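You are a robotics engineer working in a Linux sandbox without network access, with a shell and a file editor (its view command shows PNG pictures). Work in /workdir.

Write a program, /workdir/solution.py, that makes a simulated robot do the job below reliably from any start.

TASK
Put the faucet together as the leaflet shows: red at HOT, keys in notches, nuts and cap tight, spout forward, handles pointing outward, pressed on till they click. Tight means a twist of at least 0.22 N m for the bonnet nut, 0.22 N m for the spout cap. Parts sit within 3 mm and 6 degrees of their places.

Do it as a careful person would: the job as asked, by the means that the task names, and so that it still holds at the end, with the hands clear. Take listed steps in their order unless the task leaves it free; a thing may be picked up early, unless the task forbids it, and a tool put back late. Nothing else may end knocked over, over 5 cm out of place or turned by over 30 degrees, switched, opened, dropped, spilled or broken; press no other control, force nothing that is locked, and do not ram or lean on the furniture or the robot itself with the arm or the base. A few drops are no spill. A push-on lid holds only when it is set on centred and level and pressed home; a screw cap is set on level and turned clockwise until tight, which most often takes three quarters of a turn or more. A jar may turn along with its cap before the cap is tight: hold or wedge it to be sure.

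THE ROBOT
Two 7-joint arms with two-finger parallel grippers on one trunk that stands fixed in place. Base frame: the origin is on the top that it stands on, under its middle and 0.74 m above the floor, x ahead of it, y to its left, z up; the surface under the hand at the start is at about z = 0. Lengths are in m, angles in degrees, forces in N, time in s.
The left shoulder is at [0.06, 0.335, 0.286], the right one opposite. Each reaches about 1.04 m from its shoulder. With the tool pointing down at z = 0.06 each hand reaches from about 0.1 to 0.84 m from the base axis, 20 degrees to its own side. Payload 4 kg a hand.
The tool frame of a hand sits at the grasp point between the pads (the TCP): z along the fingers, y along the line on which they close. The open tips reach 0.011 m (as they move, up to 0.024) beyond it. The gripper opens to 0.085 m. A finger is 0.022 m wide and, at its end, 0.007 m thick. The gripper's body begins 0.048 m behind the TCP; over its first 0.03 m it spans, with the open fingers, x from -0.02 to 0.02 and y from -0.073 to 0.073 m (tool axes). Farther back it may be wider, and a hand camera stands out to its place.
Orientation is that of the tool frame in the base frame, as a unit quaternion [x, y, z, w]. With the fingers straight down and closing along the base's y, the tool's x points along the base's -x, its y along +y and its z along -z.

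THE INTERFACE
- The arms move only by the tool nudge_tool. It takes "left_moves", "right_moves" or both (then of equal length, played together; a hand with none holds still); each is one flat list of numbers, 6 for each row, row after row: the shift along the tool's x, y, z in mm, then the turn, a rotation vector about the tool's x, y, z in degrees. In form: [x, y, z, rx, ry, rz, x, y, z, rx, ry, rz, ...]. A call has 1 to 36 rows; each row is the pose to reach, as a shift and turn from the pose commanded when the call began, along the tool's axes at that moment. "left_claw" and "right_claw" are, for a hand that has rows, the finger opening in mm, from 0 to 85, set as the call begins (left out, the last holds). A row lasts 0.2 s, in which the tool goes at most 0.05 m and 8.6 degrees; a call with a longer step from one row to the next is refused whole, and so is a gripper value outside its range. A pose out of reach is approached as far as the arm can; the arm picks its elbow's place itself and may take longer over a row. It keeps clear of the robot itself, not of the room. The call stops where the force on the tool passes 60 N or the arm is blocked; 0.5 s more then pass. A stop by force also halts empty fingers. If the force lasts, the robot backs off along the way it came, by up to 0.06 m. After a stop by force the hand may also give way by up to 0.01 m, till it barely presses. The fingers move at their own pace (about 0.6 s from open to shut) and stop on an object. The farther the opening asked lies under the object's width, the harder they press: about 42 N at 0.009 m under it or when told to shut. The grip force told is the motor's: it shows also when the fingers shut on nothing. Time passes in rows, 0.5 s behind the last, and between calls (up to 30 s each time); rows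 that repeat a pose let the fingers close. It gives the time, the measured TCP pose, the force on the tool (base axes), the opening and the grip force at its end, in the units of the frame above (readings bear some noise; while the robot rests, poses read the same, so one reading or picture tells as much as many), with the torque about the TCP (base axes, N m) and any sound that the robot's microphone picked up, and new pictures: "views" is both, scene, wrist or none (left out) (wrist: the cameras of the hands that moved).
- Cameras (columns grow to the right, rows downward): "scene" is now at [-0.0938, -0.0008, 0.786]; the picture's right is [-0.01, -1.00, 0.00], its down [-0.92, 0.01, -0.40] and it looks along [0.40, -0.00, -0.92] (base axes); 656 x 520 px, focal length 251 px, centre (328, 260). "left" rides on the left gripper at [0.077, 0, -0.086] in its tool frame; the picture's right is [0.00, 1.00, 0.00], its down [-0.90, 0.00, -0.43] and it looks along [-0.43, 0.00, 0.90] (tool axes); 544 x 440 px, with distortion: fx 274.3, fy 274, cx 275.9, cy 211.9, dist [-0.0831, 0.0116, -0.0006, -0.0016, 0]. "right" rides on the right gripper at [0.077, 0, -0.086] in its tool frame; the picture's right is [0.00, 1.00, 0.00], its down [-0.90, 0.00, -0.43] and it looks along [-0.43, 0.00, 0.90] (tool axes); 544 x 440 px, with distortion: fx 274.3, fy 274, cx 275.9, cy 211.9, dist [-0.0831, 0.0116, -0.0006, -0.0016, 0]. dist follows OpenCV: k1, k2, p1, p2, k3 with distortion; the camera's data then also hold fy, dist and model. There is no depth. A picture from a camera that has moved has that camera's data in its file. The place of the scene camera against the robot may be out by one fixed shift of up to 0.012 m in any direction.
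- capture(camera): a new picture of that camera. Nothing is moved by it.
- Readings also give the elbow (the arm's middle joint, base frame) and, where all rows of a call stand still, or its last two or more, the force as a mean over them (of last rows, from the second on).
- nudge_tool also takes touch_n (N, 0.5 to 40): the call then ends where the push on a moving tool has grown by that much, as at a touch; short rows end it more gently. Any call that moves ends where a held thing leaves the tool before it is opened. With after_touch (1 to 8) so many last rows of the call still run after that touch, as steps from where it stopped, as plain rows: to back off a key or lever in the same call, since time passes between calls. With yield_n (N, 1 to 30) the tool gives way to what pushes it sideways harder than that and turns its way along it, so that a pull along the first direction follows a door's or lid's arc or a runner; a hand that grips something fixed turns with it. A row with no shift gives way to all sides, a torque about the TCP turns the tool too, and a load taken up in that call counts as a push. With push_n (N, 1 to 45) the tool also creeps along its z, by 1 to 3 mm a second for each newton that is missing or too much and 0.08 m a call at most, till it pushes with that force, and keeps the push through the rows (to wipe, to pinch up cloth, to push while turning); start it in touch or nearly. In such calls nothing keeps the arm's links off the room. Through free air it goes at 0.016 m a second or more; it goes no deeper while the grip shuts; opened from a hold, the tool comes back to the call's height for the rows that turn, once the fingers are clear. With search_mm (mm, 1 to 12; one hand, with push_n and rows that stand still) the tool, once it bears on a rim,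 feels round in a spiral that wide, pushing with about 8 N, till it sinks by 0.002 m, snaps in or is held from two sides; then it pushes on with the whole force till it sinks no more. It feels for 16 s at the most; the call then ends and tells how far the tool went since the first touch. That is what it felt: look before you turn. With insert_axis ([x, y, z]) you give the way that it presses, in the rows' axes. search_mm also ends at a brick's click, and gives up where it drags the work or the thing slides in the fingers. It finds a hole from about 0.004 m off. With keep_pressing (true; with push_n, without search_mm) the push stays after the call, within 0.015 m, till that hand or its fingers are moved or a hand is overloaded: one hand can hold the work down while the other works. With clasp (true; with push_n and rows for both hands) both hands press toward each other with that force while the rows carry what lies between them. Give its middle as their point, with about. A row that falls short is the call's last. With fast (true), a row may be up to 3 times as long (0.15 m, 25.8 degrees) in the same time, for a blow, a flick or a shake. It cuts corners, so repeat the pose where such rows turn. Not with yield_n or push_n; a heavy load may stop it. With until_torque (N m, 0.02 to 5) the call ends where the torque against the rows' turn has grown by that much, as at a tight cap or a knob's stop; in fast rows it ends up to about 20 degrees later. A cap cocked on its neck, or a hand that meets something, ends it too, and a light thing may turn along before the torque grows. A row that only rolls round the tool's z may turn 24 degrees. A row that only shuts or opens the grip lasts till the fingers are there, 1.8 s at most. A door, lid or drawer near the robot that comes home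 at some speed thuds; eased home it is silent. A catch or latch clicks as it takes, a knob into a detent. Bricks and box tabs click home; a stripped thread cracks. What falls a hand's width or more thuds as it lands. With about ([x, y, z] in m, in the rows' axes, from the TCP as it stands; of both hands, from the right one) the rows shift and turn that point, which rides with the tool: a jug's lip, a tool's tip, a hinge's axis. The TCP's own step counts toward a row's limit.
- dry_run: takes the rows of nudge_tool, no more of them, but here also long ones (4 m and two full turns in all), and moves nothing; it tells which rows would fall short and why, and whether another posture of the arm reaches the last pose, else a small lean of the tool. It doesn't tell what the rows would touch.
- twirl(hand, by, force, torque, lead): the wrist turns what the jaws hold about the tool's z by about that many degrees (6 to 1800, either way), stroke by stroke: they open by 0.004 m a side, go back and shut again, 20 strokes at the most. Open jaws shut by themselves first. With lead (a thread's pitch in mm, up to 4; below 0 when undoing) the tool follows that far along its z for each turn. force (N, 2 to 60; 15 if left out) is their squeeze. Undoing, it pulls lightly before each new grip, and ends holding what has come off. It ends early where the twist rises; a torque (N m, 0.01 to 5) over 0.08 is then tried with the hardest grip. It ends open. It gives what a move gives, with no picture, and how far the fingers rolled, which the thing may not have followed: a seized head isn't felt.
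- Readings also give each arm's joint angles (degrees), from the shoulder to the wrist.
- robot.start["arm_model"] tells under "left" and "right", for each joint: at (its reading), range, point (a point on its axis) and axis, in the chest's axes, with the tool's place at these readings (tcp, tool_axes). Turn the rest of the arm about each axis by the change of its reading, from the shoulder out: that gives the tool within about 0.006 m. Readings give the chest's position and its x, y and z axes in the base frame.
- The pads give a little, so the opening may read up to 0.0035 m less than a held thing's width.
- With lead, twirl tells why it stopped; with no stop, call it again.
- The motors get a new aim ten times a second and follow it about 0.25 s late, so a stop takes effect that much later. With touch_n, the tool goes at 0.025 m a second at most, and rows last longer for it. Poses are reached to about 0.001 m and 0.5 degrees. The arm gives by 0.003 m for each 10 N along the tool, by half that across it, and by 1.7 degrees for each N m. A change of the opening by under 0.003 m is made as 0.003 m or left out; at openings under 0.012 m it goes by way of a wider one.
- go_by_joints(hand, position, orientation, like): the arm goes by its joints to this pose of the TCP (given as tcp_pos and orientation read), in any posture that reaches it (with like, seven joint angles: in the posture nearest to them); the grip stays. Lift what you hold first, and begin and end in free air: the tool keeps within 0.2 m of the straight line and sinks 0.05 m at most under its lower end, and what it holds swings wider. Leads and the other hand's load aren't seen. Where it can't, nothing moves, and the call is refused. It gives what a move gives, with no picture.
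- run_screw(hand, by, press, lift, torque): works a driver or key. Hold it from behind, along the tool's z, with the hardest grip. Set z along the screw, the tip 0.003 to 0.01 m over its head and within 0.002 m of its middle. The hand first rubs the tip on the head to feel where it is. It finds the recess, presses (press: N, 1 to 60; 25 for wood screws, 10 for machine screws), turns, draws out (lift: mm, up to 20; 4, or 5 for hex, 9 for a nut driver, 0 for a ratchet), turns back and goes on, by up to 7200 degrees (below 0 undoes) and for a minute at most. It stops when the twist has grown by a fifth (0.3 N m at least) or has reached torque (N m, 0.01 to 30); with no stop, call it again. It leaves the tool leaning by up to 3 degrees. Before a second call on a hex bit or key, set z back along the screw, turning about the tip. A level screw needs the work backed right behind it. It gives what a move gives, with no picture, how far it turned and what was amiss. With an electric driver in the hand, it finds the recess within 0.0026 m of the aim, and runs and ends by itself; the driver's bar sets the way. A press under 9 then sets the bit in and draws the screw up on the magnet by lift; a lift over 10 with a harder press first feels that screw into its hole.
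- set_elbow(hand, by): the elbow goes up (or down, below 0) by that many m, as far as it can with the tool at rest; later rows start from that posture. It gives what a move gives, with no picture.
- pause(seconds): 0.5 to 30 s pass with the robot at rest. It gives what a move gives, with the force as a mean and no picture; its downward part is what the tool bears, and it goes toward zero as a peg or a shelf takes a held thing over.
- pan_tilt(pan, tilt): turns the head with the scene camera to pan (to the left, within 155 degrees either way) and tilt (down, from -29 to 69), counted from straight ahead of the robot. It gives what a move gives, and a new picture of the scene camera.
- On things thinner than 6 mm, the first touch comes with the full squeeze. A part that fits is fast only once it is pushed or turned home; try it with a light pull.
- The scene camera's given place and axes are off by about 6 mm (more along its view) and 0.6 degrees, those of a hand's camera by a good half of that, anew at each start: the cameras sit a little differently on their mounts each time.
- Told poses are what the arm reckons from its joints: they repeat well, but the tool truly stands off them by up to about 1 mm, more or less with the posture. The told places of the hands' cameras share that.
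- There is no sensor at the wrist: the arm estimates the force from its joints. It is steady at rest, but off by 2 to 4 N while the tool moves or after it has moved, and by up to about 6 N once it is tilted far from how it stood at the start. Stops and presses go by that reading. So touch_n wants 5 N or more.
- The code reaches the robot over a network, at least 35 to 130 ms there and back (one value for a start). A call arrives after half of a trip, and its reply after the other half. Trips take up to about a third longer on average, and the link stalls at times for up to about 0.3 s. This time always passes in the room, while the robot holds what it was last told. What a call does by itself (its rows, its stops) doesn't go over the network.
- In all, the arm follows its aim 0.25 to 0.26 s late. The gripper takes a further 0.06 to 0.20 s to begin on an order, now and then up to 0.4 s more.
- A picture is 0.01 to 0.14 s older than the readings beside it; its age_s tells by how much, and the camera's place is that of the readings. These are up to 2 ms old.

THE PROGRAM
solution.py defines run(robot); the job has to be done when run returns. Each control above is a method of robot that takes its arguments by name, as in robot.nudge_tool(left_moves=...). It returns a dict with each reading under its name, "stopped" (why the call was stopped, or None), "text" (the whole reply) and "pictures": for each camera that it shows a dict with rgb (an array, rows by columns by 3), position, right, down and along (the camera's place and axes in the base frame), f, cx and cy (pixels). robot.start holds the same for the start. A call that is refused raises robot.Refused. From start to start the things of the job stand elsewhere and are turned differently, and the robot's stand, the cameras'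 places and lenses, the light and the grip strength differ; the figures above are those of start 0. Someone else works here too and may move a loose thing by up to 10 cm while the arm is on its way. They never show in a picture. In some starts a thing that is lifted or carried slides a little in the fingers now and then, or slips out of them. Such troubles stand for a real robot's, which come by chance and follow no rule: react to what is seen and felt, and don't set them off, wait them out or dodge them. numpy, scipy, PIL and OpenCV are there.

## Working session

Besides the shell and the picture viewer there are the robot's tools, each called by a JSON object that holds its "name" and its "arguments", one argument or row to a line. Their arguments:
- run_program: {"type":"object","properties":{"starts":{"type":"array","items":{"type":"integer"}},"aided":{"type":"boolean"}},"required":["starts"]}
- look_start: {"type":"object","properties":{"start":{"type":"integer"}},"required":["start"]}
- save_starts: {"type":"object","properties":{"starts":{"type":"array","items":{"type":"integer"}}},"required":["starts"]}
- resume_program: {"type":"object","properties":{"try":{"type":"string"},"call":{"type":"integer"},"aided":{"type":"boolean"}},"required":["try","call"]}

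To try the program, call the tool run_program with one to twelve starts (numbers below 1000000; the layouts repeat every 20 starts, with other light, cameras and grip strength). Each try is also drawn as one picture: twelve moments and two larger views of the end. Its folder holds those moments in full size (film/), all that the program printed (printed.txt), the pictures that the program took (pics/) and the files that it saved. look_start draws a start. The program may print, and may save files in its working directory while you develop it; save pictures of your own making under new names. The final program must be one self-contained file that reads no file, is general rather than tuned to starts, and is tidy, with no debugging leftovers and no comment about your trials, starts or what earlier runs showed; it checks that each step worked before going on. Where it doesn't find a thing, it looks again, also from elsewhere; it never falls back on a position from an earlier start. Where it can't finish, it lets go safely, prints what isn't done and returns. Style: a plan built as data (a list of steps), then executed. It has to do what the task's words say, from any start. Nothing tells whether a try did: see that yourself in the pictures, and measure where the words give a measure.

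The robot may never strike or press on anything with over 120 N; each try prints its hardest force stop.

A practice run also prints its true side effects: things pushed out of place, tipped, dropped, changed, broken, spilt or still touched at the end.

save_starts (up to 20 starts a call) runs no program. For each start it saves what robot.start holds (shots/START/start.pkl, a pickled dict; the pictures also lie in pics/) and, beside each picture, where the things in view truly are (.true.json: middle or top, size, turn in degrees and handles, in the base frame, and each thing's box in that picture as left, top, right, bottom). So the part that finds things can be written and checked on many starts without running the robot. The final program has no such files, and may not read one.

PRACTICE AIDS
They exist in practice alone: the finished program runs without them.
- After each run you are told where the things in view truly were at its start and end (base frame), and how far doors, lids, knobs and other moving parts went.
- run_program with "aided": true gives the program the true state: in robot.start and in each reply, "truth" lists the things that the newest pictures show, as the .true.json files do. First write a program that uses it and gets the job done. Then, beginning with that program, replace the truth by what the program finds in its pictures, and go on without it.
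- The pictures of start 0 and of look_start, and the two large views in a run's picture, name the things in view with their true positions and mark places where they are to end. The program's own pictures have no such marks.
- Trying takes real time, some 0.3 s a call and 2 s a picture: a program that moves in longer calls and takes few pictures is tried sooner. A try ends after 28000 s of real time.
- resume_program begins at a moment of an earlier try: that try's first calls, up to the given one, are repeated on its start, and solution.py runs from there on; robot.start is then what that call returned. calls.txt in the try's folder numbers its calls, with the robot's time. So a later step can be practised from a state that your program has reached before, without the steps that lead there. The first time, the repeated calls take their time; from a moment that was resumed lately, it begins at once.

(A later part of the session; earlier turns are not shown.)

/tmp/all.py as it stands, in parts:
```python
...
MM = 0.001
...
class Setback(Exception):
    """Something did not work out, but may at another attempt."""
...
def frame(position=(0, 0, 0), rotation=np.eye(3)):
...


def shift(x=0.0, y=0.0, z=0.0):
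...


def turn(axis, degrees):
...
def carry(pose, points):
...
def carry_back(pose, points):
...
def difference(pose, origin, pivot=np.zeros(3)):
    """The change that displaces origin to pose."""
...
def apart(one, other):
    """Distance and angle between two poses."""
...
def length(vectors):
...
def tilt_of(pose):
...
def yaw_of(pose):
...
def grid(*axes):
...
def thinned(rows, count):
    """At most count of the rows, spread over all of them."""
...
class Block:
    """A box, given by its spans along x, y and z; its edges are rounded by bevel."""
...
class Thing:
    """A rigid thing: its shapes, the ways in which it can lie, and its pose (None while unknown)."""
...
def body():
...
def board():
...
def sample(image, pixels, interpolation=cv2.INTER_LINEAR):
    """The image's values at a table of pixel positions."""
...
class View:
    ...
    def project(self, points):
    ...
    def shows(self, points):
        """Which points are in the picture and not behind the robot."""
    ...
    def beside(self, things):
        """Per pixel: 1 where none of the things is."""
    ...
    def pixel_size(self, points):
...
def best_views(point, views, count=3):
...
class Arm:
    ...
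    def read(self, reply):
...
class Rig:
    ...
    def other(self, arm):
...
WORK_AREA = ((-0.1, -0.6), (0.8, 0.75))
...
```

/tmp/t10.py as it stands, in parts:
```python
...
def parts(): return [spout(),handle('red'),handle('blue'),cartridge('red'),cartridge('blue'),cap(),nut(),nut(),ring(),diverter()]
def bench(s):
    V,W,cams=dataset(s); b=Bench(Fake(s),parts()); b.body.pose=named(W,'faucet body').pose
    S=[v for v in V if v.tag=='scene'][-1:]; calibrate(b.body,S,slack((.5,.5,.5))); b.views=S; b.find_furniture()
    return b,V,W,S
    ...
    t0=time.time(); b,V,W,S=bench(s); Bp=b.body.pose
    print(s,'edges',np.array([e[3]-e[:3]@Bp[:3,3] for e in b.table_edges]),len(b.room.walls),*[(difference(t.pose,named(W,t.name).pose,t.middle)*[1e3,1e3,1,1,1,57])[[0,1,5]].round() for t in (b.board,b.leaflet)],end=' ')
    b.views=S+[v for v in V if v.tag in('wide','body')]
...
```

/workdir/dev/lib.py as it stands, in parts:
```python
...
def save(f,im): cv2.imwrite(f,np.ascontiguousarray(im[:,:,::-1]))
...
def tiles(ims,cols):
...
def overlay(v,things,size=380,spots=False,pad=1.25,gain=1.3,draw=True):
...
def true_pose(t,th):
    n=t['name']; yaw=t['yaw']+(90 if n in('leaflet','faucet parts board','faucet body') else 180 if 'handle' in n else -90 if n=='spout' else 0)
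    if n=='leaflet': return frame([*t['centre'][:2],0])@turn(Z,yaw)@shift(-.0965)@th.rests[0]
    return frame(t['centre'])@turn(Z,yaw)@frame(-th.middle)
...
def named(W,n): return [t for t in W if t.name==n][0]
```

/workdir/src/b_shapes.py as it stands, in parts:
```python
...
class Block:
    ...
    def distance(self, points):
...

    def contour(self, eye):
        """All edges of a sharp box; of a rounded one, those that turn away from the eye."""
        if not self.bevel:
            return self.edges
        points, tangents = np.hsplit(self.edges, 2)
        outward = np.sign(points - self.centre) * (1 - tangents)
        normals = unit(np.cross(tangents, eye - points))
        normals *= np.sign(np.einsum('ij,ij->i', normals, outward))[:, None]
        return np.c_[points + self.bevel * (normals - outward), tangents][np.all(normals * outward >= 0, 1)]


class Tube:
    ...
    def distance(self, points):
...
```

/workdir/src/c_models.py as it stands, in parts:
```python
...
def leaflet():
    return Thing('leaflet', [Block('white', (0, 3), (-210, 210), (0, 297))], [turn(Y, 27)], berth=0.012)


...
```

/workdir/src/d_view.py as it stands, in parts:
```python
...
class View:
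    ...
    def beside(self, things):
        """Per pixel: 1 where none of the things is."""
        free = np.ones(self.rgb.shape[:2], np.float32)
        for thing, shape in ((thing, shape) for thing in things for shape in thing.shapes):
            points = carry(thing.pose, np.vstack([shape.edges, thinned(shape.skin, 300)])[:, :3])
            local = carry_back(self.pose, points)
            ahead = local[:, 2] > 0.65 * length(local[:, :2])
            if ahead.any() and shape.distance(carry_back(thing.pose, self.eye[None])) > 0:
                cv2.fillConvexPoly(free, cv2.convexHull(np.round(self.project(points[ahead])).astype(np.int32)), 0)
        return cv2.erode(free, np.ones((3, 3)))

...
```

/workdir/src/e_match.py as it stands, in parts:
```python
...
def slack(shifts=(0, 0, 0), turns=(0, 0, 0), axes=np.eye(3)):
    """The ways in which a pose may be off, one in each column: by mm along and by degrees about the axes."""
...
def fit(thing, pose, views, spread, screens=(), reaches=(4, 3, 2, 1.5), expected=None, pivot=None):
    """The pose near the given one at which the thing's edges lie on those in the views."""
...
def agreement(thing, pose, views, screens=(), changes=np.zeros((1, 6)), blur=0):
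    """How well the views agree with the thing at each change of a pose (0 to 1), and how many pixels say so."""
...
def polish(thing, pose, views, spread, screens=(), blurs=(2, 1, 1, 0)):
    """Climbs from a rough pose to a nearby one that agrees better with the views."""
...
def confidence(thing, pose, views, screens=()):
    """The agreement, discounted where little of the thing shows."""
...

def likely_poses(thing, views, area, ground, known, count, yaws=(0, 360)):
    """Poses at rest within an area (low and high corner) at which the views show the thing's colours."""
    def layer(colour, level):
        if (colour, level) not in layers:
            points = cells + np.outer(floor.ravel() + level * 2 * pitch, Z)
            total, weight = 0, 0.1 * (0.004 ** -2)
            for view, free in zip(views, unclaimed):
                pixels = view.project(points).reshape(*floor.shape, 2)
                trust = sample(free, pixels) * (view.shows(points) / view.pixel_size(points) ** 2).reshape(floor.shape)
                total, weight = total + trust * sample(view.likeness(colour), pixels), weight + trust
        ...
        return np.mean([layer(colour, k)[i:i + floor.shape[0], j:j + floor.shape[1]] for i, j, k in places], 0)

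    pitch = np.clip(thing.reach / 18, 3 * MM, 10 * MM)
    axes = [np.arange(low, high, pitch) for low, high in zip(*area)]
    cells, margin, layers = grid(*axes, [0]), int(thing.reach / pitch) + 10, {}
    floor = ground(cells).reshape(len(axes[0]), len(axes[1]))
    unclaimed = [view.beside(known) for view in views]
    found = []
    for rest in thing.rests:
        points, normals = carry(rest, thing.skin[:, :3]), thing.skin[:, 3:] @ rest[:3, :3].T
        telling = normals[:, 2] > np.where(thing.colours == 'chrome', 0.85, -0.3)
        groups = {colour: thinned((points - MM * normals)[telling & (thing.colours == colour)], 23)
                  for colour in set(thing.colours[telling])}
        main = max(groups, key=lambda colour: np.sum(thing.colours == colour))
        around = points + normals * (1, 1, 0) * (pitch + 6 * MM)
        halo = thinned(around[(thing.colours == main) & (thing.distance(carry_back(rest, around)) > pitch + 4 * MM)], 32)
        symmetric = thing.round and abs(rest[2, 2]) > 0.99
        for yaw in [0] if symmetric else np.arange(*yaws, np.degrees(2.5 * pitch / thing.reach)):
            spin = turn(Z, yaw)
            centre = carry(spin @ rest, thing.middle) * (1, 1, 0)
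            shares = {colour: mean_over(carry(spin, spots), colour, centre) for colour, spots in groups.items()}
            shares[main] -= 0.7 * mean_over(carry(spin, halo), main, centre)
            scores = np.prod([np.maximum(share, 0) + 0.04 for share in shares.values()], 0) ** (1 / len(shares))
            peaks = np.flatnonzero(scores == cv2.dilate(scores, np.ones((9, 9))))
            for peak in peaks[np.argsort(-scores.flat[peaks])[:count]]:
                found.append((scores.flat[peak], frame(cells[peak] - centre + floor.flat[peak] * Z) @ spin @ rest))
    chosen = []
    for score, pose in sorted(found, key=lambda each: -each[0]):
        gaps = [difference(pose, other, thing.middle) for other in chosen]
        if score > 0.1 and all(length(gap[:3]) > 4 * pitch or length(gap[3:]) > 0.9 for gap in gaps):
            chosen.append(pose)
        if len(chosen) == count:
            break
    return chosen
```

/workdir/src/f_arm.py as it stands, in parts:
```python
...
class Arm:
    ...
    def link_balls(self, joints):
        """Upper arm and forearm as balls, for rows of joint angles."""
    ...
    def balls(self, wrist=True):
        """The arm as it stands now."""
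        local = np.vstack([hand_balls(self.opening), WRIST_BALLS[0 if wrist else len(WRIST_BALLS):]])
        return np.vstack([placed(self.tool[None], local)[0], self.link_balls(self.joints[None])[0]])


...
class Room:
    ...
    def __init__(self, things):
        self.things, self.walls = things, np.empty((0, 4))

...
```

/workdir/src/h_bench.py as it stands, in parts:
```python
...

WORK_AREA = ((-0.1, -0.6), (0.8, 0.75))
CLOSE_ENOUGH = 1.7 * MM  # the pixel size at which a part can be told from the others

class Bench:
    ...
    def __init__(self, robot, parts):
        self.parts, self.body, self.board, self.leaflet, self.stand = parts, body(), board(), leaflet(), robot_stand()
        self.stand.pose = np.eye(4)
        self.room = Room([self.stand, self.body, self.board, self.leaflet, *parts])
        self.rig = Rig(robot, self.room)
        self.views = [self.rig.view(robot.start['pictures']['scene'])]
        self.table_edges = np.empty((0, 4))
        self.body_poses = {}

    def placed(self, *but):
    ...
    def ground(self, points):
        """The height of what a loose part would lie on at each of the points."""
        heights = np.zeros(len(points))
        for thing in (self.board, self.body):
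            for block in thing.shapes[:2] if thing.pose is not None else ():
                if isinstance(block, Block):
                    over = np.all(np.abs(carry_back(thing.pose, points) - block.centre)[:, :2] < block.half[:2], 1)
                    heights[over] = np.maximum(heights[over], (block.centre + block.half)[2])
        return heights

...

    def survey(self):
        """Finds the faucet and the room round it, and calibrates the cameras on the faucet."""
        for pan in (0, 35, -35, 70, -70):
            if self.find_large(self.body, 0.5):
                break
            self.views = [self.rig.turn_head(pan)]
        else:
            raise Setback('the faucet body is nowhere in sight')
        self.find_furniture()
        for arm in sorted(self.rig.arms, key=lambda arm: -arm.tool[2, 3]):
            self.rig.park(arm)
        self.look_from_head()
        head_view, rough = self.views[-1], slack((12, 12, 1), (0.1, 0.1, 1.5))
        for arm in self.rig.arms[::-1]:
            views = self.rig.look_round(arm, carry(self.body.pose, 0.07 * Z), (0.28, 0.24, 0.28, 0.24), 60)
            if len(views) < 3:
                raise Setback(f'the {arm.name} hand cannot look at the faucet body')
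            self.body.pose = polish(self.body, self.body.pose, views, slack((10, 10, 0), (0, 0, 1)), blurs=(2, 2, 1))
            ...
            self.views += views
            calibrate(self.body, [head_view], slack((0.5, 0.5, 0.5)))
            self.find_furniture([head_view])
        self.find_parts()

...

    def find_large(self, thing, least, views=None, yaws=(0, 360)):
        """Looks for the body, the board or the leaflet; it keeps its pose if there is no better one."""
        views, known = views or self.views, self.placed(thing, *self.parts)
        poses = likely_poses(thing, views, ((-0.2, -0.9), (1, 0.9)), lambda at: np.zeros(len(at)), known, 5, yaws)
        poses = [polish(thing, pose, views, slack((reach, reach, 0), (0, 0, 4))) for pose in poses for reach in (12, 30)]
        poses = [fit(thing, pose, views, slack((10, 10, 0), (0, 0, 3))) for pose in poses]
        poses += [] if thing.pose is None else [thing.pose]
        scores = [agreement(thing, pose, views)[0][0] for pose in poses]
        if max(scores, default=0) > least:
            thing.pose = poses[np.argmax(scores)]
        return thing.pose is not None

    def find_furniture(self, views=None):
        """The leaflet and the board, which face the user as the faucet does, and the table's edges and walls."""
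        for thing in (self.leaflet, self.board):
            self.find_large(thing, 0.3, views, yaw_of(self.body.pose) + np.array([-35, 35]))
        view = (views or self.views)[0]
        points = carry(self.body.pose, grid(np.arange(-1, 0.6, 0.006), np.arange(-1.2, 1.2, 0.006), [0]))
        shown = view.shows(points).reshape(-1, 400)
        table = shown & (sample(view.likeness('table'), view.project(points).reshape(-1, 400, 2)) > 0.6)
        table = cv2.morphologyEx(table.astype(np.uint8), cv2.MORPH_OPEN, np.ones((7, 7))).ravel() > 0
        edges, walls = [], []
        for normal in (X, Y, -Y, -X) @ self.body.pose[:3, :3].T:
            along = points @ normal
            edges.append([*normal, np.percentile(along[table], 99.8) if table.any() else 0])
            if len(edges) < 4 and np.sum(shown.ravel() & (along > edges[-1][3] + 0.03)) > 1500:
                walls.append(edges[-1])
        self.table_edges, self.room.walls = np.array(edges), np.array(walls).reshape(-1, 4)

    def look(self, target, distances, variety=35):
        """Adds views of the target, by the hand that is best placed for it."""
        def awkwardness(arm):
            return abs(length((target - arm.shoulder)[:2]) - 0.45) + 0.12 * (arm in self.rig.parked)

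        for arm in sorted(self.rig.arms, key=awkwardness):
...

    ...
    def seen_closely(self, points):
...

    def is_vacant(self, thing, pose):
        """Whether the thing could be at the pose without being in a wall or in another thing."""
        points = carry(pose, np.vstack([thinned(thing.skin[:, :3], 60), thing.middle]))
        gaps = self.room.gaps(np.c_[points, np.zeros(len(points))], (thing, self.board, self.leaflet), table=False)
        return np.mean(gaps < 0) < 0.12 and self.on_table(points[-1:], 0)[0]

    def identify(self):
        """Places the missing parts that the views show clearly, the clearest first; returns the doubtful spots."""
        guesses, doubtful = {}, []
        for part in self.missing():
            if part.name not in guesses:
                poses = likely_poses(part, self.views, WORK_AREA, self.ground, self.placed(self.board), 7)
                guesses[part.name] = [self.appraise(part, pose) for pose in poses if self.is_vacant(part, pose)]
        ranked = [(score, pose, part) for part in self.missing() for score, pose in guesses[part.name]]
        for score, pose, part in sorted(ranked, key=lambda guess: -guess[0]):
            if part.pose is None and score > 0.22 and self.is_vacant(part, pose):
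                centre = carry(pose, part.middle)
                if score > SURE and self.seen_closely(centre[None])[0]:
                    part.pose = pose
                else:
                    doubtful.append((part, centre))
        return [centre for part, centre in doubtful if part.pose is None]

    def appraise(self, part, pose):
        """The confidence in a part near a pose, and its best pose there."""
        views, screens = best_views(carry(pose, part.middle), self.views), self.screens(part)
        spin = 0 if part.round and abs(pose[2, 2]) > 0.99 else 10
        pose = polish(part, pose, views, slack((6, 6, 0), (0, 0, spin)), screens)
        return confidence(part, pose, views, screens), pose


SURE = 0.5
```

View /tmp/a.png

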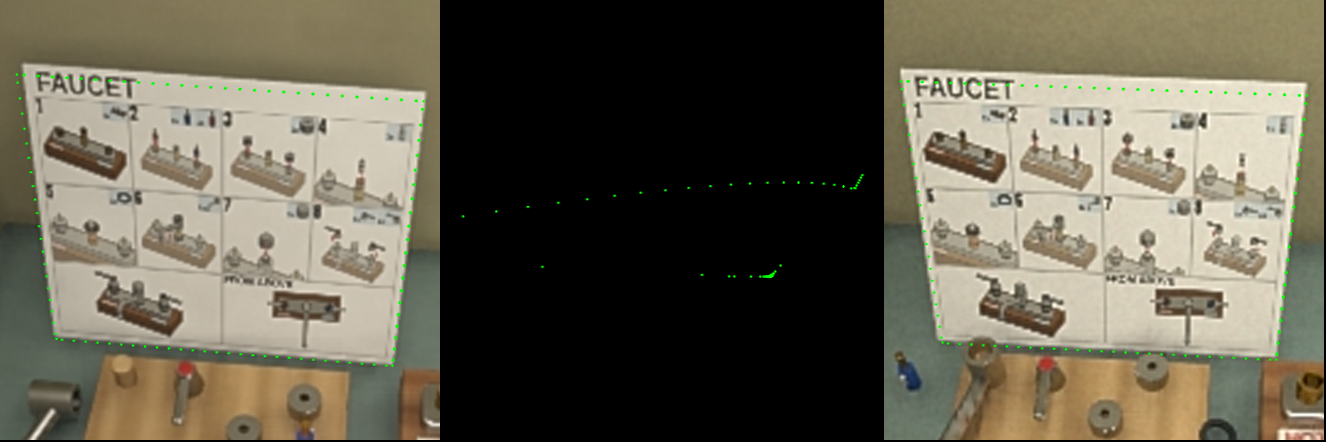

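```bash
cd /workdir && python3 - <<'E'
p='src/c_models.py'; s=open(p).read()
s=s.replace("""    return Thing('leaflet', [Block('white', (0, 3), (-210, 210), (0, 297))], [turn(Y, 27)], berth=0.012)
""","""    shapes = [Block('white', (0, 3), (-210, 210), (8, 305)), Block('white', (0, 3), (-20, 20), (0, 8))]
    return Thing('leaflet', shapes, [turn(Y, 30)], berth=0.01)
""")
open(p,'w').write(s)
p='dev/lib.py'; s=open(p).read(); s=s.replace("shift(-.0965)","shift(-.101)"); open(p,'w').write(s)
p='src/d_view.py'; s=open(p).read(); s=s.replace("cv2.erode(free, np.ones((3, 3)))","cv2.erode(free, np.ones((5, 5)))"); open(p,'w').write(s)
p='src/e_match.py'; s=open(p).read()
s=s.replace("def likely_poses(thing, views, area, ground, known, count, yaws=(0, 360)):","def likely_poses(thing, views, area, ground, known, yaws=(0, 360)):")
s=s.replace('''"""Poses at rest within an area (low and high corner) at which the views show the thing's colours."""''','''"""Yields poses at rest in an area (two corners) at which the views show the thing's colours, the best first."""''')
s=s.replace("    for rest in thing.rests:\n        points, normals = carry(rest","    for rest in thing.rests:\n        odds = 1 if rest is thing.rests[0] else 0.85\n        points, normals = carry(rest")
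s=s.replace("0) ** (1 / len(shares))\n","0) ** (1 / len(shares)) * odds\n")
s=s.replace("[:count]]:","[:12]]:")
a=s.index("    chosen = []\n")
s=s[:a]+'''    given = []
    for score, pose in sorted(found, key=lambda each: -each[0]):
        if score < 0.1:
            return
        near = [other for other in given if length(difference(pose, other, thing.middle)[:3]) < 4 * pitch]
        if len(near) < 3 and all(apart(pose, other)[1] > 50 for other in near):
            given.append(pose)
            yield pose
'''
open(p,'w').write(s)
p='src/h_bench.py'; s=open(p).read()
s=s.replace("""        poses = likely_poses(thing, views, ((-0.2, -0.9), (1, 0.9)), lambda at: np.zeros(len(at)), known, 5, yaws)
        poses = [polish(thing, pose, views, slack((reach, reach, 0), (0, 0, 4))) for pose in poses for reach in (12, 30)]
""","""        poses = likely_poses(thing, views, ((-0.2, -0.9), (1, 0.9)), lambda at: np.zeros(len(at)), known, yaws)
        poses = [polish(thing, pose, views, slack((reach, reach, 0), (0, 0, 4)))
                 for pose in itertools.islice(poses, 5) for reach in (12, 30)]
""")
a=s.index("    def identify(self):"); b=s.index("    def appraise(")
s=s[:a]+'''    def identify(self):
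        """Places the missing parts that the views show clearly, the clearest first; returns the doubtful spots."""
        guesses, doubtful, missing = {}, [], self.missing()
        for part in missing:
            if part.name not in guesses:
                poses = likely_poses(part, self.views, self.area, self.ground, self.placed(self.board))
                poses = itertools.islice((pose for pose in poses if self.is_vacant(part, pose)), 8)
                guesses[part.name] = [self.appraise(part, pose) for pose in poses]
        ranked = sorted(((*guess, part) for part in missing for guess in guesses[part.name]), key=lambda g: -g[0])
        least = None
        for score, pose, part in ranked:
            if part.pose is None and score > 0.22 and self.is_vacant(part, pose):
                centre = carry(pose, part.middle)
                if score > (least or SURE) and self.seen_closely(centre[None])[0]:
                    part.pose, least = pose, least or max(SURE, score - 0.17)
                else:
                    doubtful.append(centre)
        return self.identify() if least else doubtful

'''+s[b:]
s=s.replace("        return confidence(part, pose, views, screens), pose\n","        return confidence(part, pose, views, screens) * (1 if pose[2, 2] > 0.99 else 0.92), pose\n")
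s=s.replace("self.area","WORK_AREA")
open(p,'w').write(s)
E
(python3 /tmp/t10.py 0 13 21 23 24 26 27 > /tmp/o1 2>&1 & python3 /tmp/t10.py 28 29 30 32 36 38 >/tmp/o2 2>&1; wait; cat /tmp/o1 /tmp/o2 | sed 's/edges.*\] 2 //')
```

```text
0 [ 1.  1. -0.] [ 3. -0. -0.] [-0.6  1.3 -0.2]
   spout 0.55 3 | red ha 0.67 2 | blue h MISS ['0.25'] [False] | red ca 0.68 3 | blue c 0.69 4 | spout  0.71 2 | bonnet 0.71 2 | bonnet 0.57 3 | bearin 0.76 1 | divert MISS [] [] | 4 78
13 [-1.  1.  0.] [ 6. -1.  1.] [ 1.   0.3 -0.1]
   spout 0.57 2 | red ha 0.69 2 | blue h 0.67 1 | red ca 0.50 3 | blue c 0.75 2 | spout  0.70 0 | bonnet 0.77 0 | bonnet 0.77 0 | bearin 0.71 6 | divert MISS ['0.47'] [True] | 8 82
21 [ 2. -1. -0.] [ 3. -1. -1.] [-0.6  0.9  0. ]
   spout MISS ['0.09'] [False] | red ha 0.71 2 | blue h 0.71 2 | red ca 0.64 1 | blue c 0.66 4 | spout  0.73 2 | bonnet 0.73 2 | bonnet 0.71 1 | bearin 0.79 1 | divert 0.66 1 | 3 56
23 [-1.  1.  0.] [2. 0. 0.] [ 0.5  0.4 -0.2]
   spout MISS ['0.32'] [False] | red ha 0.60 1 | blue h 0.71 1 | red ca 0.63 2 | blue c MISS ['0.17'] [True] | spout  0.70 1 | bonnet 0.70 1 | bonnet 0.66 1 | bearin 0.74 1 | divert 0.54 1 | 11 84
24 [ 1. -2.  0.] [-1. -2. -0.] [-0.5  1.1  0.2]
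   spout 0.55 2 | red ha 0.61 2 | blue h 0.73 1 | red ca 0.51 1 | blue c 0.62 4 | spout  0.73 1 | bonnet 0.72 2 | bonnet 0.60 2 | bearin 0.57 8 | divert 0.60 3 | 0 76
26 [-1. -0.  0.] [ 1. -1.  0.] [-0.1 -0.1  0.3]
   spout MISS ['0.54'] [False] | red ha 0.69 1 | blue h 0.66 1 | red ca 0.63 2 | blue c 0.67 3 | spout  0.70 1 | bonnet 0.75 1 | bonnet 0.75 1 | bearin 0.76 1 | divert 0.66 1 | 1 53
27 [ 1.  0. -0.] [-0. -1. -0.] [-0.5 -0.3  0.1]
   spout MISS ['0.38'] [True] | red ha 0.63 0 | blue h 0.70 1 | red ca 0.69 2 | blue c 0.78 1 | spout  0.72 1 | bonnet 0.73 1 | bonnet 0.61 1 | bearin 0.82 1 | divert 0.67 2 | 3 68
28 [-0.  1. -0.] [ 6.  1. -0.] [ 0.4 -0.4 -0. ]
   spout MISS ['0.48'] [True] | red ha 0.66 2 | blue h 0.66 2 | red ca 0.67 3 | blue c 0.69 2 | spout  0.71 1 | bonnet 0.69 1 | bonnet 0.69 1 | bearin 0.60 7 | divert MISS ['0.43'] [True] | 11 55
29 [ 2. -3. -0.] [-4. -2. -0.] [-0.2 -0.3 -0.5]
   spout 0.51 2 | red ha 0.57 1 | blue h 0.71 1 | red ca 0.61 3 | blue c 0.65 2 | spout  0.75 1 | bonnet 0.72 1 | bonnet 0.63 0 | bearin 0.70 1 | divert 0.54 1 | 0 68
30 [-1.  2.  0.] [ 7. -0.  0.] [ 0.2  0.7 -0.1]
   spout 0.58 2 | red ha 0.66 1 | blue h 0.70 1 | red ca 0.66 3 | blue c MISS ['0.47'] [True] | spout  0.67 1 | bonnet 0.67 1 | bonnet 0.73 0 | bearin 0.63 5 | divert 0.55 334!! | 3 93
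32 [ -0. -36.   0.] [2. 1. 0.] [ -1.1 -37.3  -0.2]
   spout MISS ['0.46'] [True] | red ha 0.60 2 | blue h 0.71 2 | red ca 0.70 2 | blue c 0.67 3 | spout  0.73 1 | bonnet 0.74 2 | bonnet 0.66 1 | bearin 0.80 1 | divert 0.52 999!! | 4 77
36 [-2. -1.  0.] [-8.  1. -0.] [ 0.  -0.4 -0. ]
   spout 0.58 2 | red ha 0.67 1 | blue h 0.70 2 | red ca 0.60 1 | blue c 0.70 2 | spout  0.73 1 | bonnet 0.73 1 | bonnet 0.73 1 | bearin 0.54 0 | divert MISS ['0.48'] [True] | 8 67
38 [ 2. -2. -0.] [ 0. -2. -0.] [-0.8  0.6  0.1]
   spout MISS ['0.29'] [False] | red ha 0.64 2 | blue h 0.73 1 | red ca 0.71 2 | blue c 0.77 1 | spout  0.72 1 | bonnet 0.75 2 | bonnet 0.69 1 | bearin 0.76 1 | divert 0.46 1 | 2 64
```

```bash
cd /workdir && cat > /tmp/t11.py <<'E'
import sys; sys.path.insert(0,'/tmp')
from t10 import *
ims=[]
for s in (26,21,23,38,32,30):
    b,V,W,S=bench(s); b.views=S+[v for v in V if v.tag in('wide','body')]
    b.board.pose=named(W,'board').pose
    for t in b.parts[1:]:
        tr=[x for x in W if x.name==t.name and not hasattr(x,'used')]
        if tr and (t.name!='diverter' or s not in(30,32)): t.pose=tr[0].pose; tr[0].used=1
    t=b.parts[0] if s not in(30,32) else b.parts[-1]; tr=named(W,'spout')
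    P=list(itertools.islice((p for p in likely_poses(t,b.views,WORK_AREA,b.ground,b.placed(b.board)) if b.is_vacant(t,p)),8)); A=[b.appraise(t,p) for p in P]
    print(s,tr.true['tilt'],[(round(a,2),round(length(carry(p,t.middle)-tr.centre)*1000),round(tilt_of(p))) for a,p in A])
    t.pose=max(A,key=lambda a:a[0])[1]
    vs=best_views(t.centre if s in(30,32) else tr.centre,b.views); ims+=[overlay(v,[t],330,pad=1.4 if s not in(30,32) else 3,spots=True) for v in (vs[0],S[0])]
save('/tmp/a.png',tiles(ims,4))
E
python3 /tmp/t11.py
```

```text
26 0 [(np.float64(0.22), 423, 0), (np.float64(0.21), 428, 0), (np.float64(0.19), 461, 0), (np.float64(0.22), 834, 0), (np.float64(0.17), 551, 0), (np.float64(0.19), 521, 0), (np.float64(0.22), 424, 0), (np.float64(0.21), 548, 0)]
21 90 [(np.float64(0.29), 477, 0), (np.float64(0.21), 584, 0), (np.float64(0.2), 528, 0), (np.float64(0.27), 436, 0), (np.float64(0.26), 666, 0), (np.float64(0.24), 652, 0), (np.float64(0.25), 768, 0), (np.float64(0.24), 978, 0)]
23 11 [(np.float64(0.25), 621, 0), (np.float64(0.27), 470, 0), (np.float64(0.28), 857, 0), (np.float64(0.25), 485, 0), (np.float64(0.22), 678, 0), (np.float64(0.21), 646, 0), (np.float64(0.29), 484, 0), (np.float64(0.24), 790, 0)]
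38 11 [(np.float64(0.23), 464, 0), (np.float64(0.22), 504, 0), (np.float64(0.21), 617, 0), (np.float64(0.17), 558, 0), (np.float64(0.32), 464, 0), (np.float64(0.14), 602, 0), (np.float64(0.2), 956, 0), (np.float64(0.23), 433, 0)]
32 0 [(np.float64(0.0), 265, 90), (np.float64(0.0), 259, 0), (np.float64(0.0), 271, 90), (np.float64(0.18), 55, 90), (np.float64(0.43), 443, 90), (np.float64(0.16), 53, 90), (np.float64(0.52), 369, 0), (np.float64(0.41), 438, 90)]
30 0 [(np.float64(0.48), 421, 0), (np.float64(0.47), 359, 90), (np.float64(0.39), 165, 90), (np.float64(0.43), 350, 90), (np.float64(0.5), 361, 90), (np.float64(0.4), 413, 90), (np.float64(0.19), 389, 90), (np.float64(0.45), 162, 0)]
```

View /tmp/a.png

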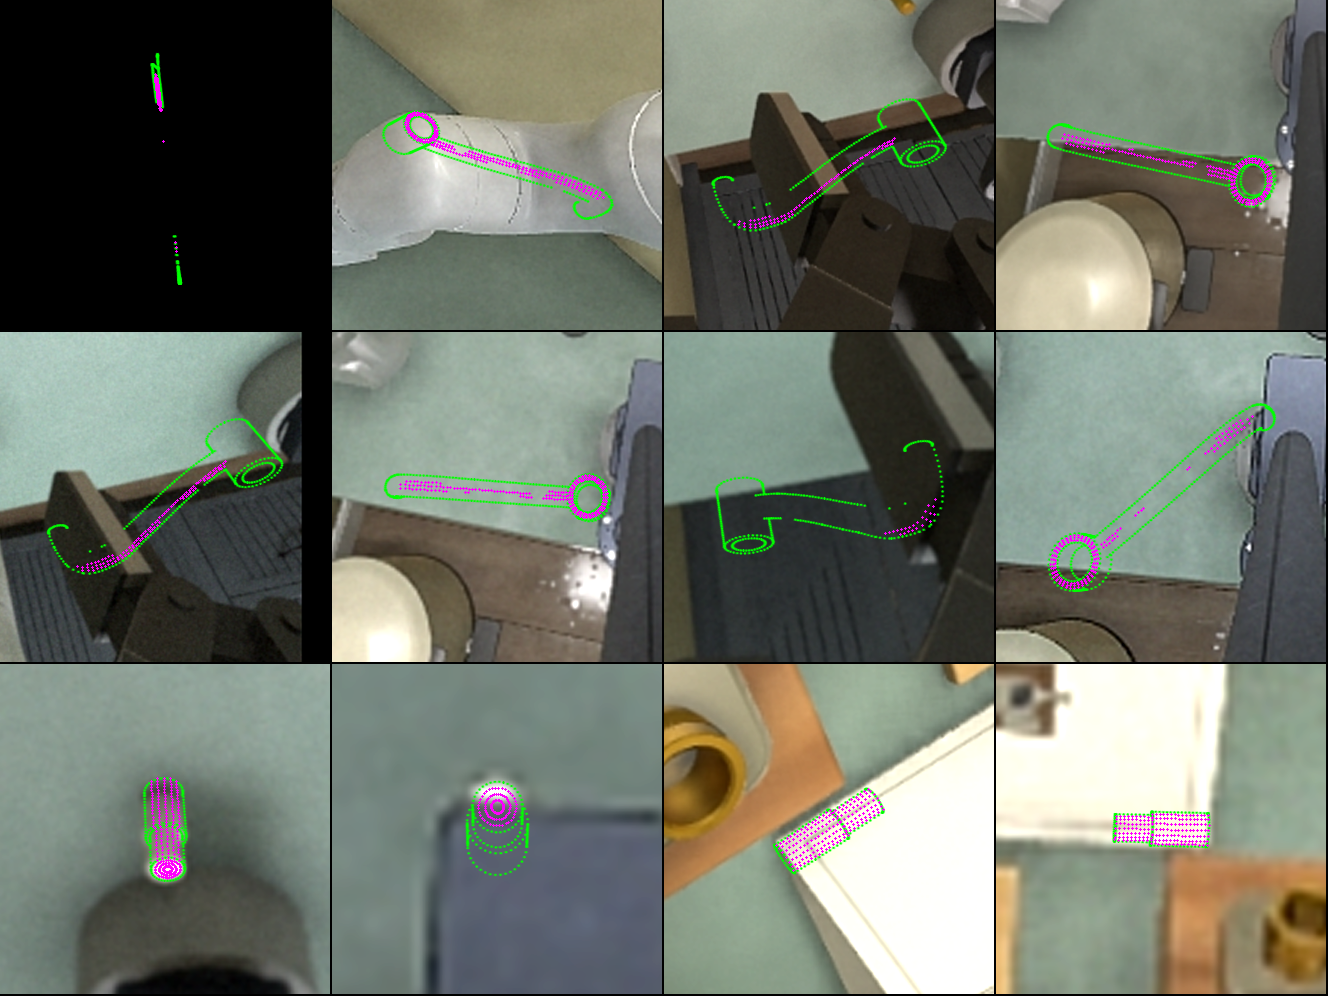

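```bash
cd /workdir && python3 - <<'E'
p='src/e_match.py'; s=open(p).read()
a=s.index("def likely_poses(")
s=s[:a]+'''class Map:
    """Views merged into maps, seen from above, of how well each colour shows at each height over the ground."""

    def __init__(self, views, masks, area, pitch, ground):
        axes = [np.arange(low, high, pitch) for low, high in zip(*area)]
        self.views, self.masks, self.pitch, self.shape = views, masks, pitch, (len(axes[0]), len(axes[1]))
        self.cells = grid(*axes, [0])
        self.cells[:, 2] = ground(self.cells)
        self.sightings, self.layers = {}, {}

    def layer(self, colour, level):
        if level not in self.sightings:
            points, self.sightings[level] = self.cells + level * 2 * self.pitch * Z, []
            for view, mask in zip(self.views, self.masks):
                pixels = view.project(points).reshape(*self.shape, 2).astype(np.float32)
                sharpness = (view.shows(points) * (4 * MM / view.pixel_size(points)) ** 2).reshape(self.shape)
                self.sightings[level].append((view, pixels, sample(mask, pixels) * sharpness.astype(np.float32)))
        if (colour, level) not in self.layers:
            total = sum(trust * sample(view.likeness(colour), pixels) for view, pixels, trust in self.sightings[level])
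            self.layers[colour, level] = np.pad(total / (0.1 + sum(each[2] for each in self.sightings[level])), 60)
        return self.layers[colour, level]

    def mean_over(self, points, colour):
        """For each cell: the colour's mean likeness at the points, counted from that cell."""
        places = np.round(points / self.pitch * (1, 1, 0.5) + (60, 60, 0)).astype(int)
        rows, columns = self.shape
        return sum(self.layer(colour, k)[i:i + rows, j:j + columns] for i, j, k in places) / len(places)

    def likely_poses(self, thing, rests, yaws=(0, 360)):
        """Yields poses at which the maps show the thing's colours, the best first."""
        found, given = [], []
        for rest in rests:
            rest = frame(-carry(rest, thing.middle) * (1, 1, 0)) @ rest
            points, normals = carry(rest, thing.skin[:, :3]), thing.skin[:, 3:] @ rest[:3, :3].T
            telling = normals[:, 2] > np.where(thing.colours == 'chrome', 0.85, -0.3)
            groups = {colour: thinned((points - MM * normals)[telling & (thing.colours == colour)], 23)
                      for colour in set(thing.colours[telling])}
            main = max(groups, key=lambda colour: np.sum(thing.colours == colour))
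            around = points + normals * (1, 1, 0) * (self.pitch + 6 * MM)
            apart_enough = thing.distance(carry_back(rest, around)) > self.pitch + 4 * MM
            halo = thinned(around[(thing.colours == main) & apart_enough], 32)
            symmetric = thing.round and abs(rest[2, 2]) > 0.99
            for yaw in [0] if symmetric else np.arange(*yaws, np.degrees(2.5 * self.pitch / thing.reach)):
                spin = turn(Z, yaw)
                shares = {colour: self.mean_over(carry(spin, spots), colour) for colour, spots in groups.items()}
                shares[main] -= 0.7 * self.mean_over(carry(spin, halo), main)
                scores = np.prod([np.maximum(share, 0) + 0.04 for share in shares.values()], 0) ** (1 / len(shares))
                peaks = np.flatnonzero((scores == cv2.dilate(scores, np.ones((9, 9)))) & (scores > 0.1))
                found += [(scores.flat[peak], frame(self.cells[peak]) @ spin @ rest) for peak in peaks]
        for _, pose in sorted(found, key=lambda each: -each[0]):
            near = [other for other in given if length(carry(pose - other, thing.middle)) < 4 * self.pitch]
            if len(near) < 3 and all(apart(pose, other)[1] > 50 for other in near):
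                given.append(pose)
                yield pose
'''
open(p,'w').write(s)

p='src/b_shapes.py'; s=open(p).read()
s=s.replace('''    def contour(self, eye):
        """All edges of a sharp box''','''    def covers(self, points, margin=0.0):
        """Which points are over or under it."""
        return np.all(np.abs(points - self.centre)[:, :2] < self.half[:2] - margin, 1)

    def contour(self, eye):
        """All edges of a sharp box''')
open(p,'w').write(s)

p='src/f_arm.py'; s=open(p).read()
s=s.replace("""        return np.vstack([placed(self.tool[None], local)[0], self.link_balls(self.joints[None])[0]])
""","""        links = self.link_balls(self.joints[None])[0]
        root = np.linspace(np.r_[self.shoulder, 0.075], links[0], 4)[:-1]
        return np.vstack([placed(self.tool[None], local)[0], links, root])
""")
open(p,'w').write(s)

p='src/h_bench.py'; s=open(p).read()
s=s.replace("        self.table_edges = np.empty((0, 4))\n        self.body_poses = {}\n","        self.table, self.body_poses = None, {}\n")
a=s.index("        for thing in (self.board, self.body):"); b=s.index("    def survey(")
s=s[:a]+'''        for thing, index in ((self.board, 0), (self.body, 0), (self.body, 1)):
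            if thing.pose is not None:
                block = thing.shapes[index]
                heights[block.covers(carry_back(thing.pose, points))] = (block.centre + block.half)[2]
        return heights

    def on_table(self, points, margin=0.0):
        return self.table.shapes[0].covers(carry_back(self.table.pose, points), margin)

'''+s[b:]
a=s.index("    def find_large("); b=s.index("    def look(self")
s=s[:a]+'''    def find_large(self, thing, least, views=None, yaws=(0, 360)):
        """Looks for the body, the board or the leaflet; it keeps its pose if there is no better one."""
        views = views or self.views
        masks = [view.beside(self.placed(thing, *self.parts)) for view in views]
        chart = Map(views, masks, ((-0.2, -0.9), (1, 0.9)), 10 * MM, lambda points: 0)
        poses = [] if thing.pose is None else [thing.pose]
        for pose in itertools.islice(chart.likely_poses(thing, thing.rests, yaws), 5):
            for spread in (slack((15, 15, 0), (0, 0, 4)), slack((25, 25, 0))):
                pose = fit(thing, polish(thing, pose, views, spread), views, slack((10, 10, 0), (0, 0, 3)))
                poses.append(pose)
        scores = [agreement(thing, pose, views)[0][0] for pose in poses]
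        if max(scores, default=0) > least:
            thing.pose = poses[np.argmax(scores)]
        return thing.pose is not None

    def find_furniture(self, view):
        """The leaflet and the board, which face the user as the faucet does, and the table with its walls."""
        for thing in (self.leaflet, self.board):
            self.find_large(thing, 0.3, [view], yaw_of(self.body.pose) + np.array([-35, 35]))
        cells = grid(*[np.arange(-200, 200) * 6 * MM] * 2, [0])
        points = carry(self.body.pose, cells)
        shown = view.shows(points)
        likeness = sample(view.likeness('table'), view.project(points).reshape(400, 400, 2)) * shown.reshape(400, 400)
        table = cv2.erode(likeness, np.ones((7, 7))).ravel() > 0.6
        if not table.any():
            raise Setback('the table is not in sight')
        low, high = np.percentile(cells[table], (0.1, 99.9), axis=0) + [[-0.025], [0.025]]
        self.table = Thing('table', [Block('table', *np.c_[low, high][:2] / MM, (-1, 0))])
        self.table.pose = self.body.pose
        walls = [(self.body.pose[:3, :3] @ normal, edge) for normal, edge in ((X, high[0]), (Y, high[1]), (-Y, -low[1]))
                 if np.sum(shown & (cells @ normal > edge + 0.03)) > 1500]
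        self.room.walls = [np.r_[normal, edge + normal @ self.body.pose[:3, 3]] for normal, edge in walls]

'''+s[b:]
s=s.replace("        self.find_furniture()\n        for arm in sorted","        self.find_furniture(self.views[-1])\n        for arm in sorted").replace("self.find_furniture([head_view])","self.find_furniture(head_view)").replace("        self.find_furniture()\n","        self.find_furniture(self.views[-1])\n")
a=s.index("    def is_vacant("); b=s.index("    def appraise(")
s=s[:a]+'''    def is_vacant(self, thing, pose):
        """Whether the thing could be at the pose, on the table and not in another thing."""
        points = carry(pose, np.vstack([thinned(thing.skin[:, :3], 60), thing.middle]))
        gaps = [other.distance(carry_back(other.pose, points)) for other in self.placed(thing, self.board)]
        return np.mean(np.min(gaps, 0) < MM) < 0.12 and self.on_table(points).all()

    def identify(self, any_rest=False):
        """Places the missing parts that the views show clearly, the clearest first; returns the doubtful spots."""
        missing, guesses, doubtful, least = self.missing(), {}, [], None
        if not missing:
            return []
        masks = [view.beside(self.placed(self.board)) * (1 - view.beside([self.table])) for view in self.views]
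        fine, coarse = (Map(self.views, masks, WORK_AREA, pitch, self.ground) for pitch in (3.5 * MM, 6 * MM))
        for part in missing:
            if part.name not in guesses:
                poses = (fine if part.reach < 0.08 else coarse).likely_poses(part, part.rests[:None if any_rest else 1])
                poses = itertools.islice((pose for pose in poses if self.is_vacant(part, pose)), 8 if any_rest else 5)
                guesses[part.name] = [self.appraise(part, pose) for pose in poses]
        ranked = sorted(((*guess, part) for part in missing for guess in guesses[part.name]), key=lambda g: -g[0])
        for score, pose, part in ranked:
            if part.pose is None and score > 0.22 and self.is_vacant(part, pose):
                centre = carry(pose, part.middle)
                if score > (least or (SURE if any_rest else 0.6)) and self.seen_closely(centre[None])[0]:
                    part.pose, least = pose, least or max(SURE, score - 0.2)
                else:
                    doubtful.append(centre)
        return self.identify(True) if least or not any_rest else doubtful

'''+s[b:]
s=s.replace("SURE = 0.5\n","").rstrip()+"\n"
s=s.replace("CLOSE_ENOUGH =","SURE = 0.48  # the confidence that counts as found\nCLOSE_ENOUGH =")
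open(p,'w').write(s)
p='src/f_arm.py'; s=open(p).read(); s=s.replace("things, np.empty((0, 4))","things, []"); open(p,'w').write(s)
E
sed -i "s/b.find_furniture()/b.find_furniture(S[0])/; s/'edges',np.array(\[e\[3\]-e\[:3\]@Bp\[:3,3\] for e in b.table_edges\]),len(b.room.walls)/np.array([e[3]-e[:3]@Bp[:3,3] for e in b.room.walls])/" /tmp/t10.py
(python3 /tmp/t10.py 0 13 21 23 24 26 27 > /tmp/o1 2>&1 & python3 /tmp/t10.py 28 29 30 32 36 38 >/tmp/o2 2>&1; wait; cat /tmp/o1 /tmp/o2 )
```

```text
0 [0.29 0.7 ] [ 1.  1. -0.] [ 5.  0. -1.] [-0.6  1.3 -0.2]
   spout 0.55 3 | red ha 0.67 2 | blue h MISS ['0.25'] [False] | red ca 0.68 4 | blue c 0.69 4 | spout  0.71 2 | bonnet 0.72 2 | bonnet 0.56 1 | bearin 0.76 1 | divert MISS [] [] | 3 44
13 [0.3  0.69] [-1.  1.  0.] [ 6. -1.  1.] [ 1.   0.3 -0.1]
   spout 0.57 2 | red ha 0.69 2 | blue h 0.67 1 | red ca 0.50 4 | blue c 0.75 2 | spout  0.70 0 | bonnet 0.77 0 | bonnet 0.72 2 | bearin 0.71 5 | divert MISS ['0.47'] [True] | 8 43
21 [0.29 0.7  0.69] [ 2. -1. -0.] [ 3. -1. -1.] [-0.6  0.9  0. ]
   spout MISS ['0.09'] [True] | red ha 0.71 2 | blue h 0.71 2 | red ca 0.64 1 | blue c 0.66 4 | spout  0.73 2 | bonnet 0.73 2 | bonnet 0.71 1 | bearin 0.79 1 | divert 0.67 2 | 5 21
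23 [0.29 0.69 0.92] [-1.  1.  0.] [ 2.  1. -0.] [ 0.5  0.4 -0.2]
   spout MISS ['0.32'] [True] | red ha 0.60 1 | blue h 0.71 1 | red ca 0.63 2 | blue c MISS ['0.17'] [True] | spout  0.70 1 | bonnet 0.70 1 | bonnet 0.66 1 | bearin 0.74 1 | divert 0.54 1 | 4 30
24 [0.29 0.69 0.9 ] [ 1. -2.  0.] [-1. -2. -0.] [-0.5  1.1  0.2]
   spout 0.55 2 | red ha 0.61 2 | blue h 0.73 1 | red ca 0.50 1 | blue c 0.63 4 | spout  0.73 1 | bonnet 0.72 2 | bonnet 0.61 2 | bearin 0.57 8 | divert 0.60 3 | 0 27
26 [0.3  0.69] [-1. -0.  0.] [ 1. -1.  0.] [-0.1 -0.1  0.3]
   spout 0.57 2 | red ha 0.69 1 | blue h 0.66 1 | red ca 0.62 2 | blue c 0.67 3 | spout  0.70 0 | bonnet 0.75 1 | bonnet 0.75 1 | bearin 0.76 1 | divert 0.66 0 | 0 18
27 [0.29 0.7  0.72] [ 1.  0. -0.] [-0. -1. -0.] [-0.5 -0.3  0.1]
   spout MISS ['0.38'] [True] | red ha 0.62 0 | blue h 0.70 1 | red ca 0.69 2 | blue c 0.78 1 | spout  0.72 1 | bonnet 0.73 1 | bonnet 0.61 1 | bearin 0.82 1 | divert 0.67 2 | 6 31
28 [0.3  0.69] [-0.  1. -0.] [ 6.  1. -0.] [ 0.4 -0.4 -0. ]
   spout MISS ['0.48'] [True] | red ha 0.66 2 | blue h 0.66 1 | red ca 0.67 3 | blue c 0.70 2 | spout  0.71 1 | bonnet 0.69 1 | bonnet 0.69 1 | bearin 0.60 7 | divert MISS ['0.43'] [True] | 8 36
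29 [0.29 0.69 0.91] [ 2. -3. -0.] [-4. -2. -0.] [-0.2 -0.3 -0.5]
   spout 0.51 2 | red ha 0.57 1 | blue h 0.71 1 | red ca 0.61 3 | blue c 0.65 2 | spout  0.75 1 | bonnet 0.72 1 | bonnet 0.62 0 | bearin 0.70 1 | divert MISS ['0.54'] [False] | 4 33
30 [0.3  0.7  0.82] [-1.  2.  0.] [ 4.  1. -2.] [ 0.2  0.7 -0.1]
   spout 0.58 2 | red ha 0.66 2 | blue h 0.70 1 | red ca 0.67 3 | blue c MISS ['0.47'] [True] | spout  0.67 1 | bonnet 0.73 0 | bonnet 0.67 1 | bearin 0.63 5 | divert MISS ['0.48'] [True] | 5 25
32 [0.29 0.7  0.95] [-1.  1.  0.] [ 2.  1. -0.] [-1.3  0.1  0.1]
   spout MISS ['0.46'] [True] | red ha 0.60 1 | blue h 0.71 2 | red ca 0.70 2 | blue c 0.67 3 | spout  0.73 1 | bonnet 0.74 1 | bonnet 0.66 1 | bearin 0.80 1 | divert 0.52 999!! | 7 46
36 [0.3  0.69] [-2. -0.  0.] [-8.  0. -0.] [ 0.  -0.4 -0. ]
   spout 0.58 2 | red ha 0.67 1 | blue h 0.70 1 | red ca 0.60 1 | blue c 0.70 2 | spout  0.73 1 | bonnet 0.73 1 | bonnet 0.69 1 | bearin 0.53 0 | divert MISS ['0.48'] [False] | 8 22
38 [0.3  0.69 0.74] [ 2. -2. -0.] [ 0. -2. -0.] [-0.8  0.6  0.1]
   spout MISS ['0.29'] [True] | red ha 0.64 2 | blue h 0.73 1 | red ca 0.71 2 | blue c 0.77 1 | spout  0.72 1 | bonnet 0.75 2 | bonnet 0.69 1 | bearin 0.76 1 | divert MISS ['0.48'] [False] | 13 28
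```

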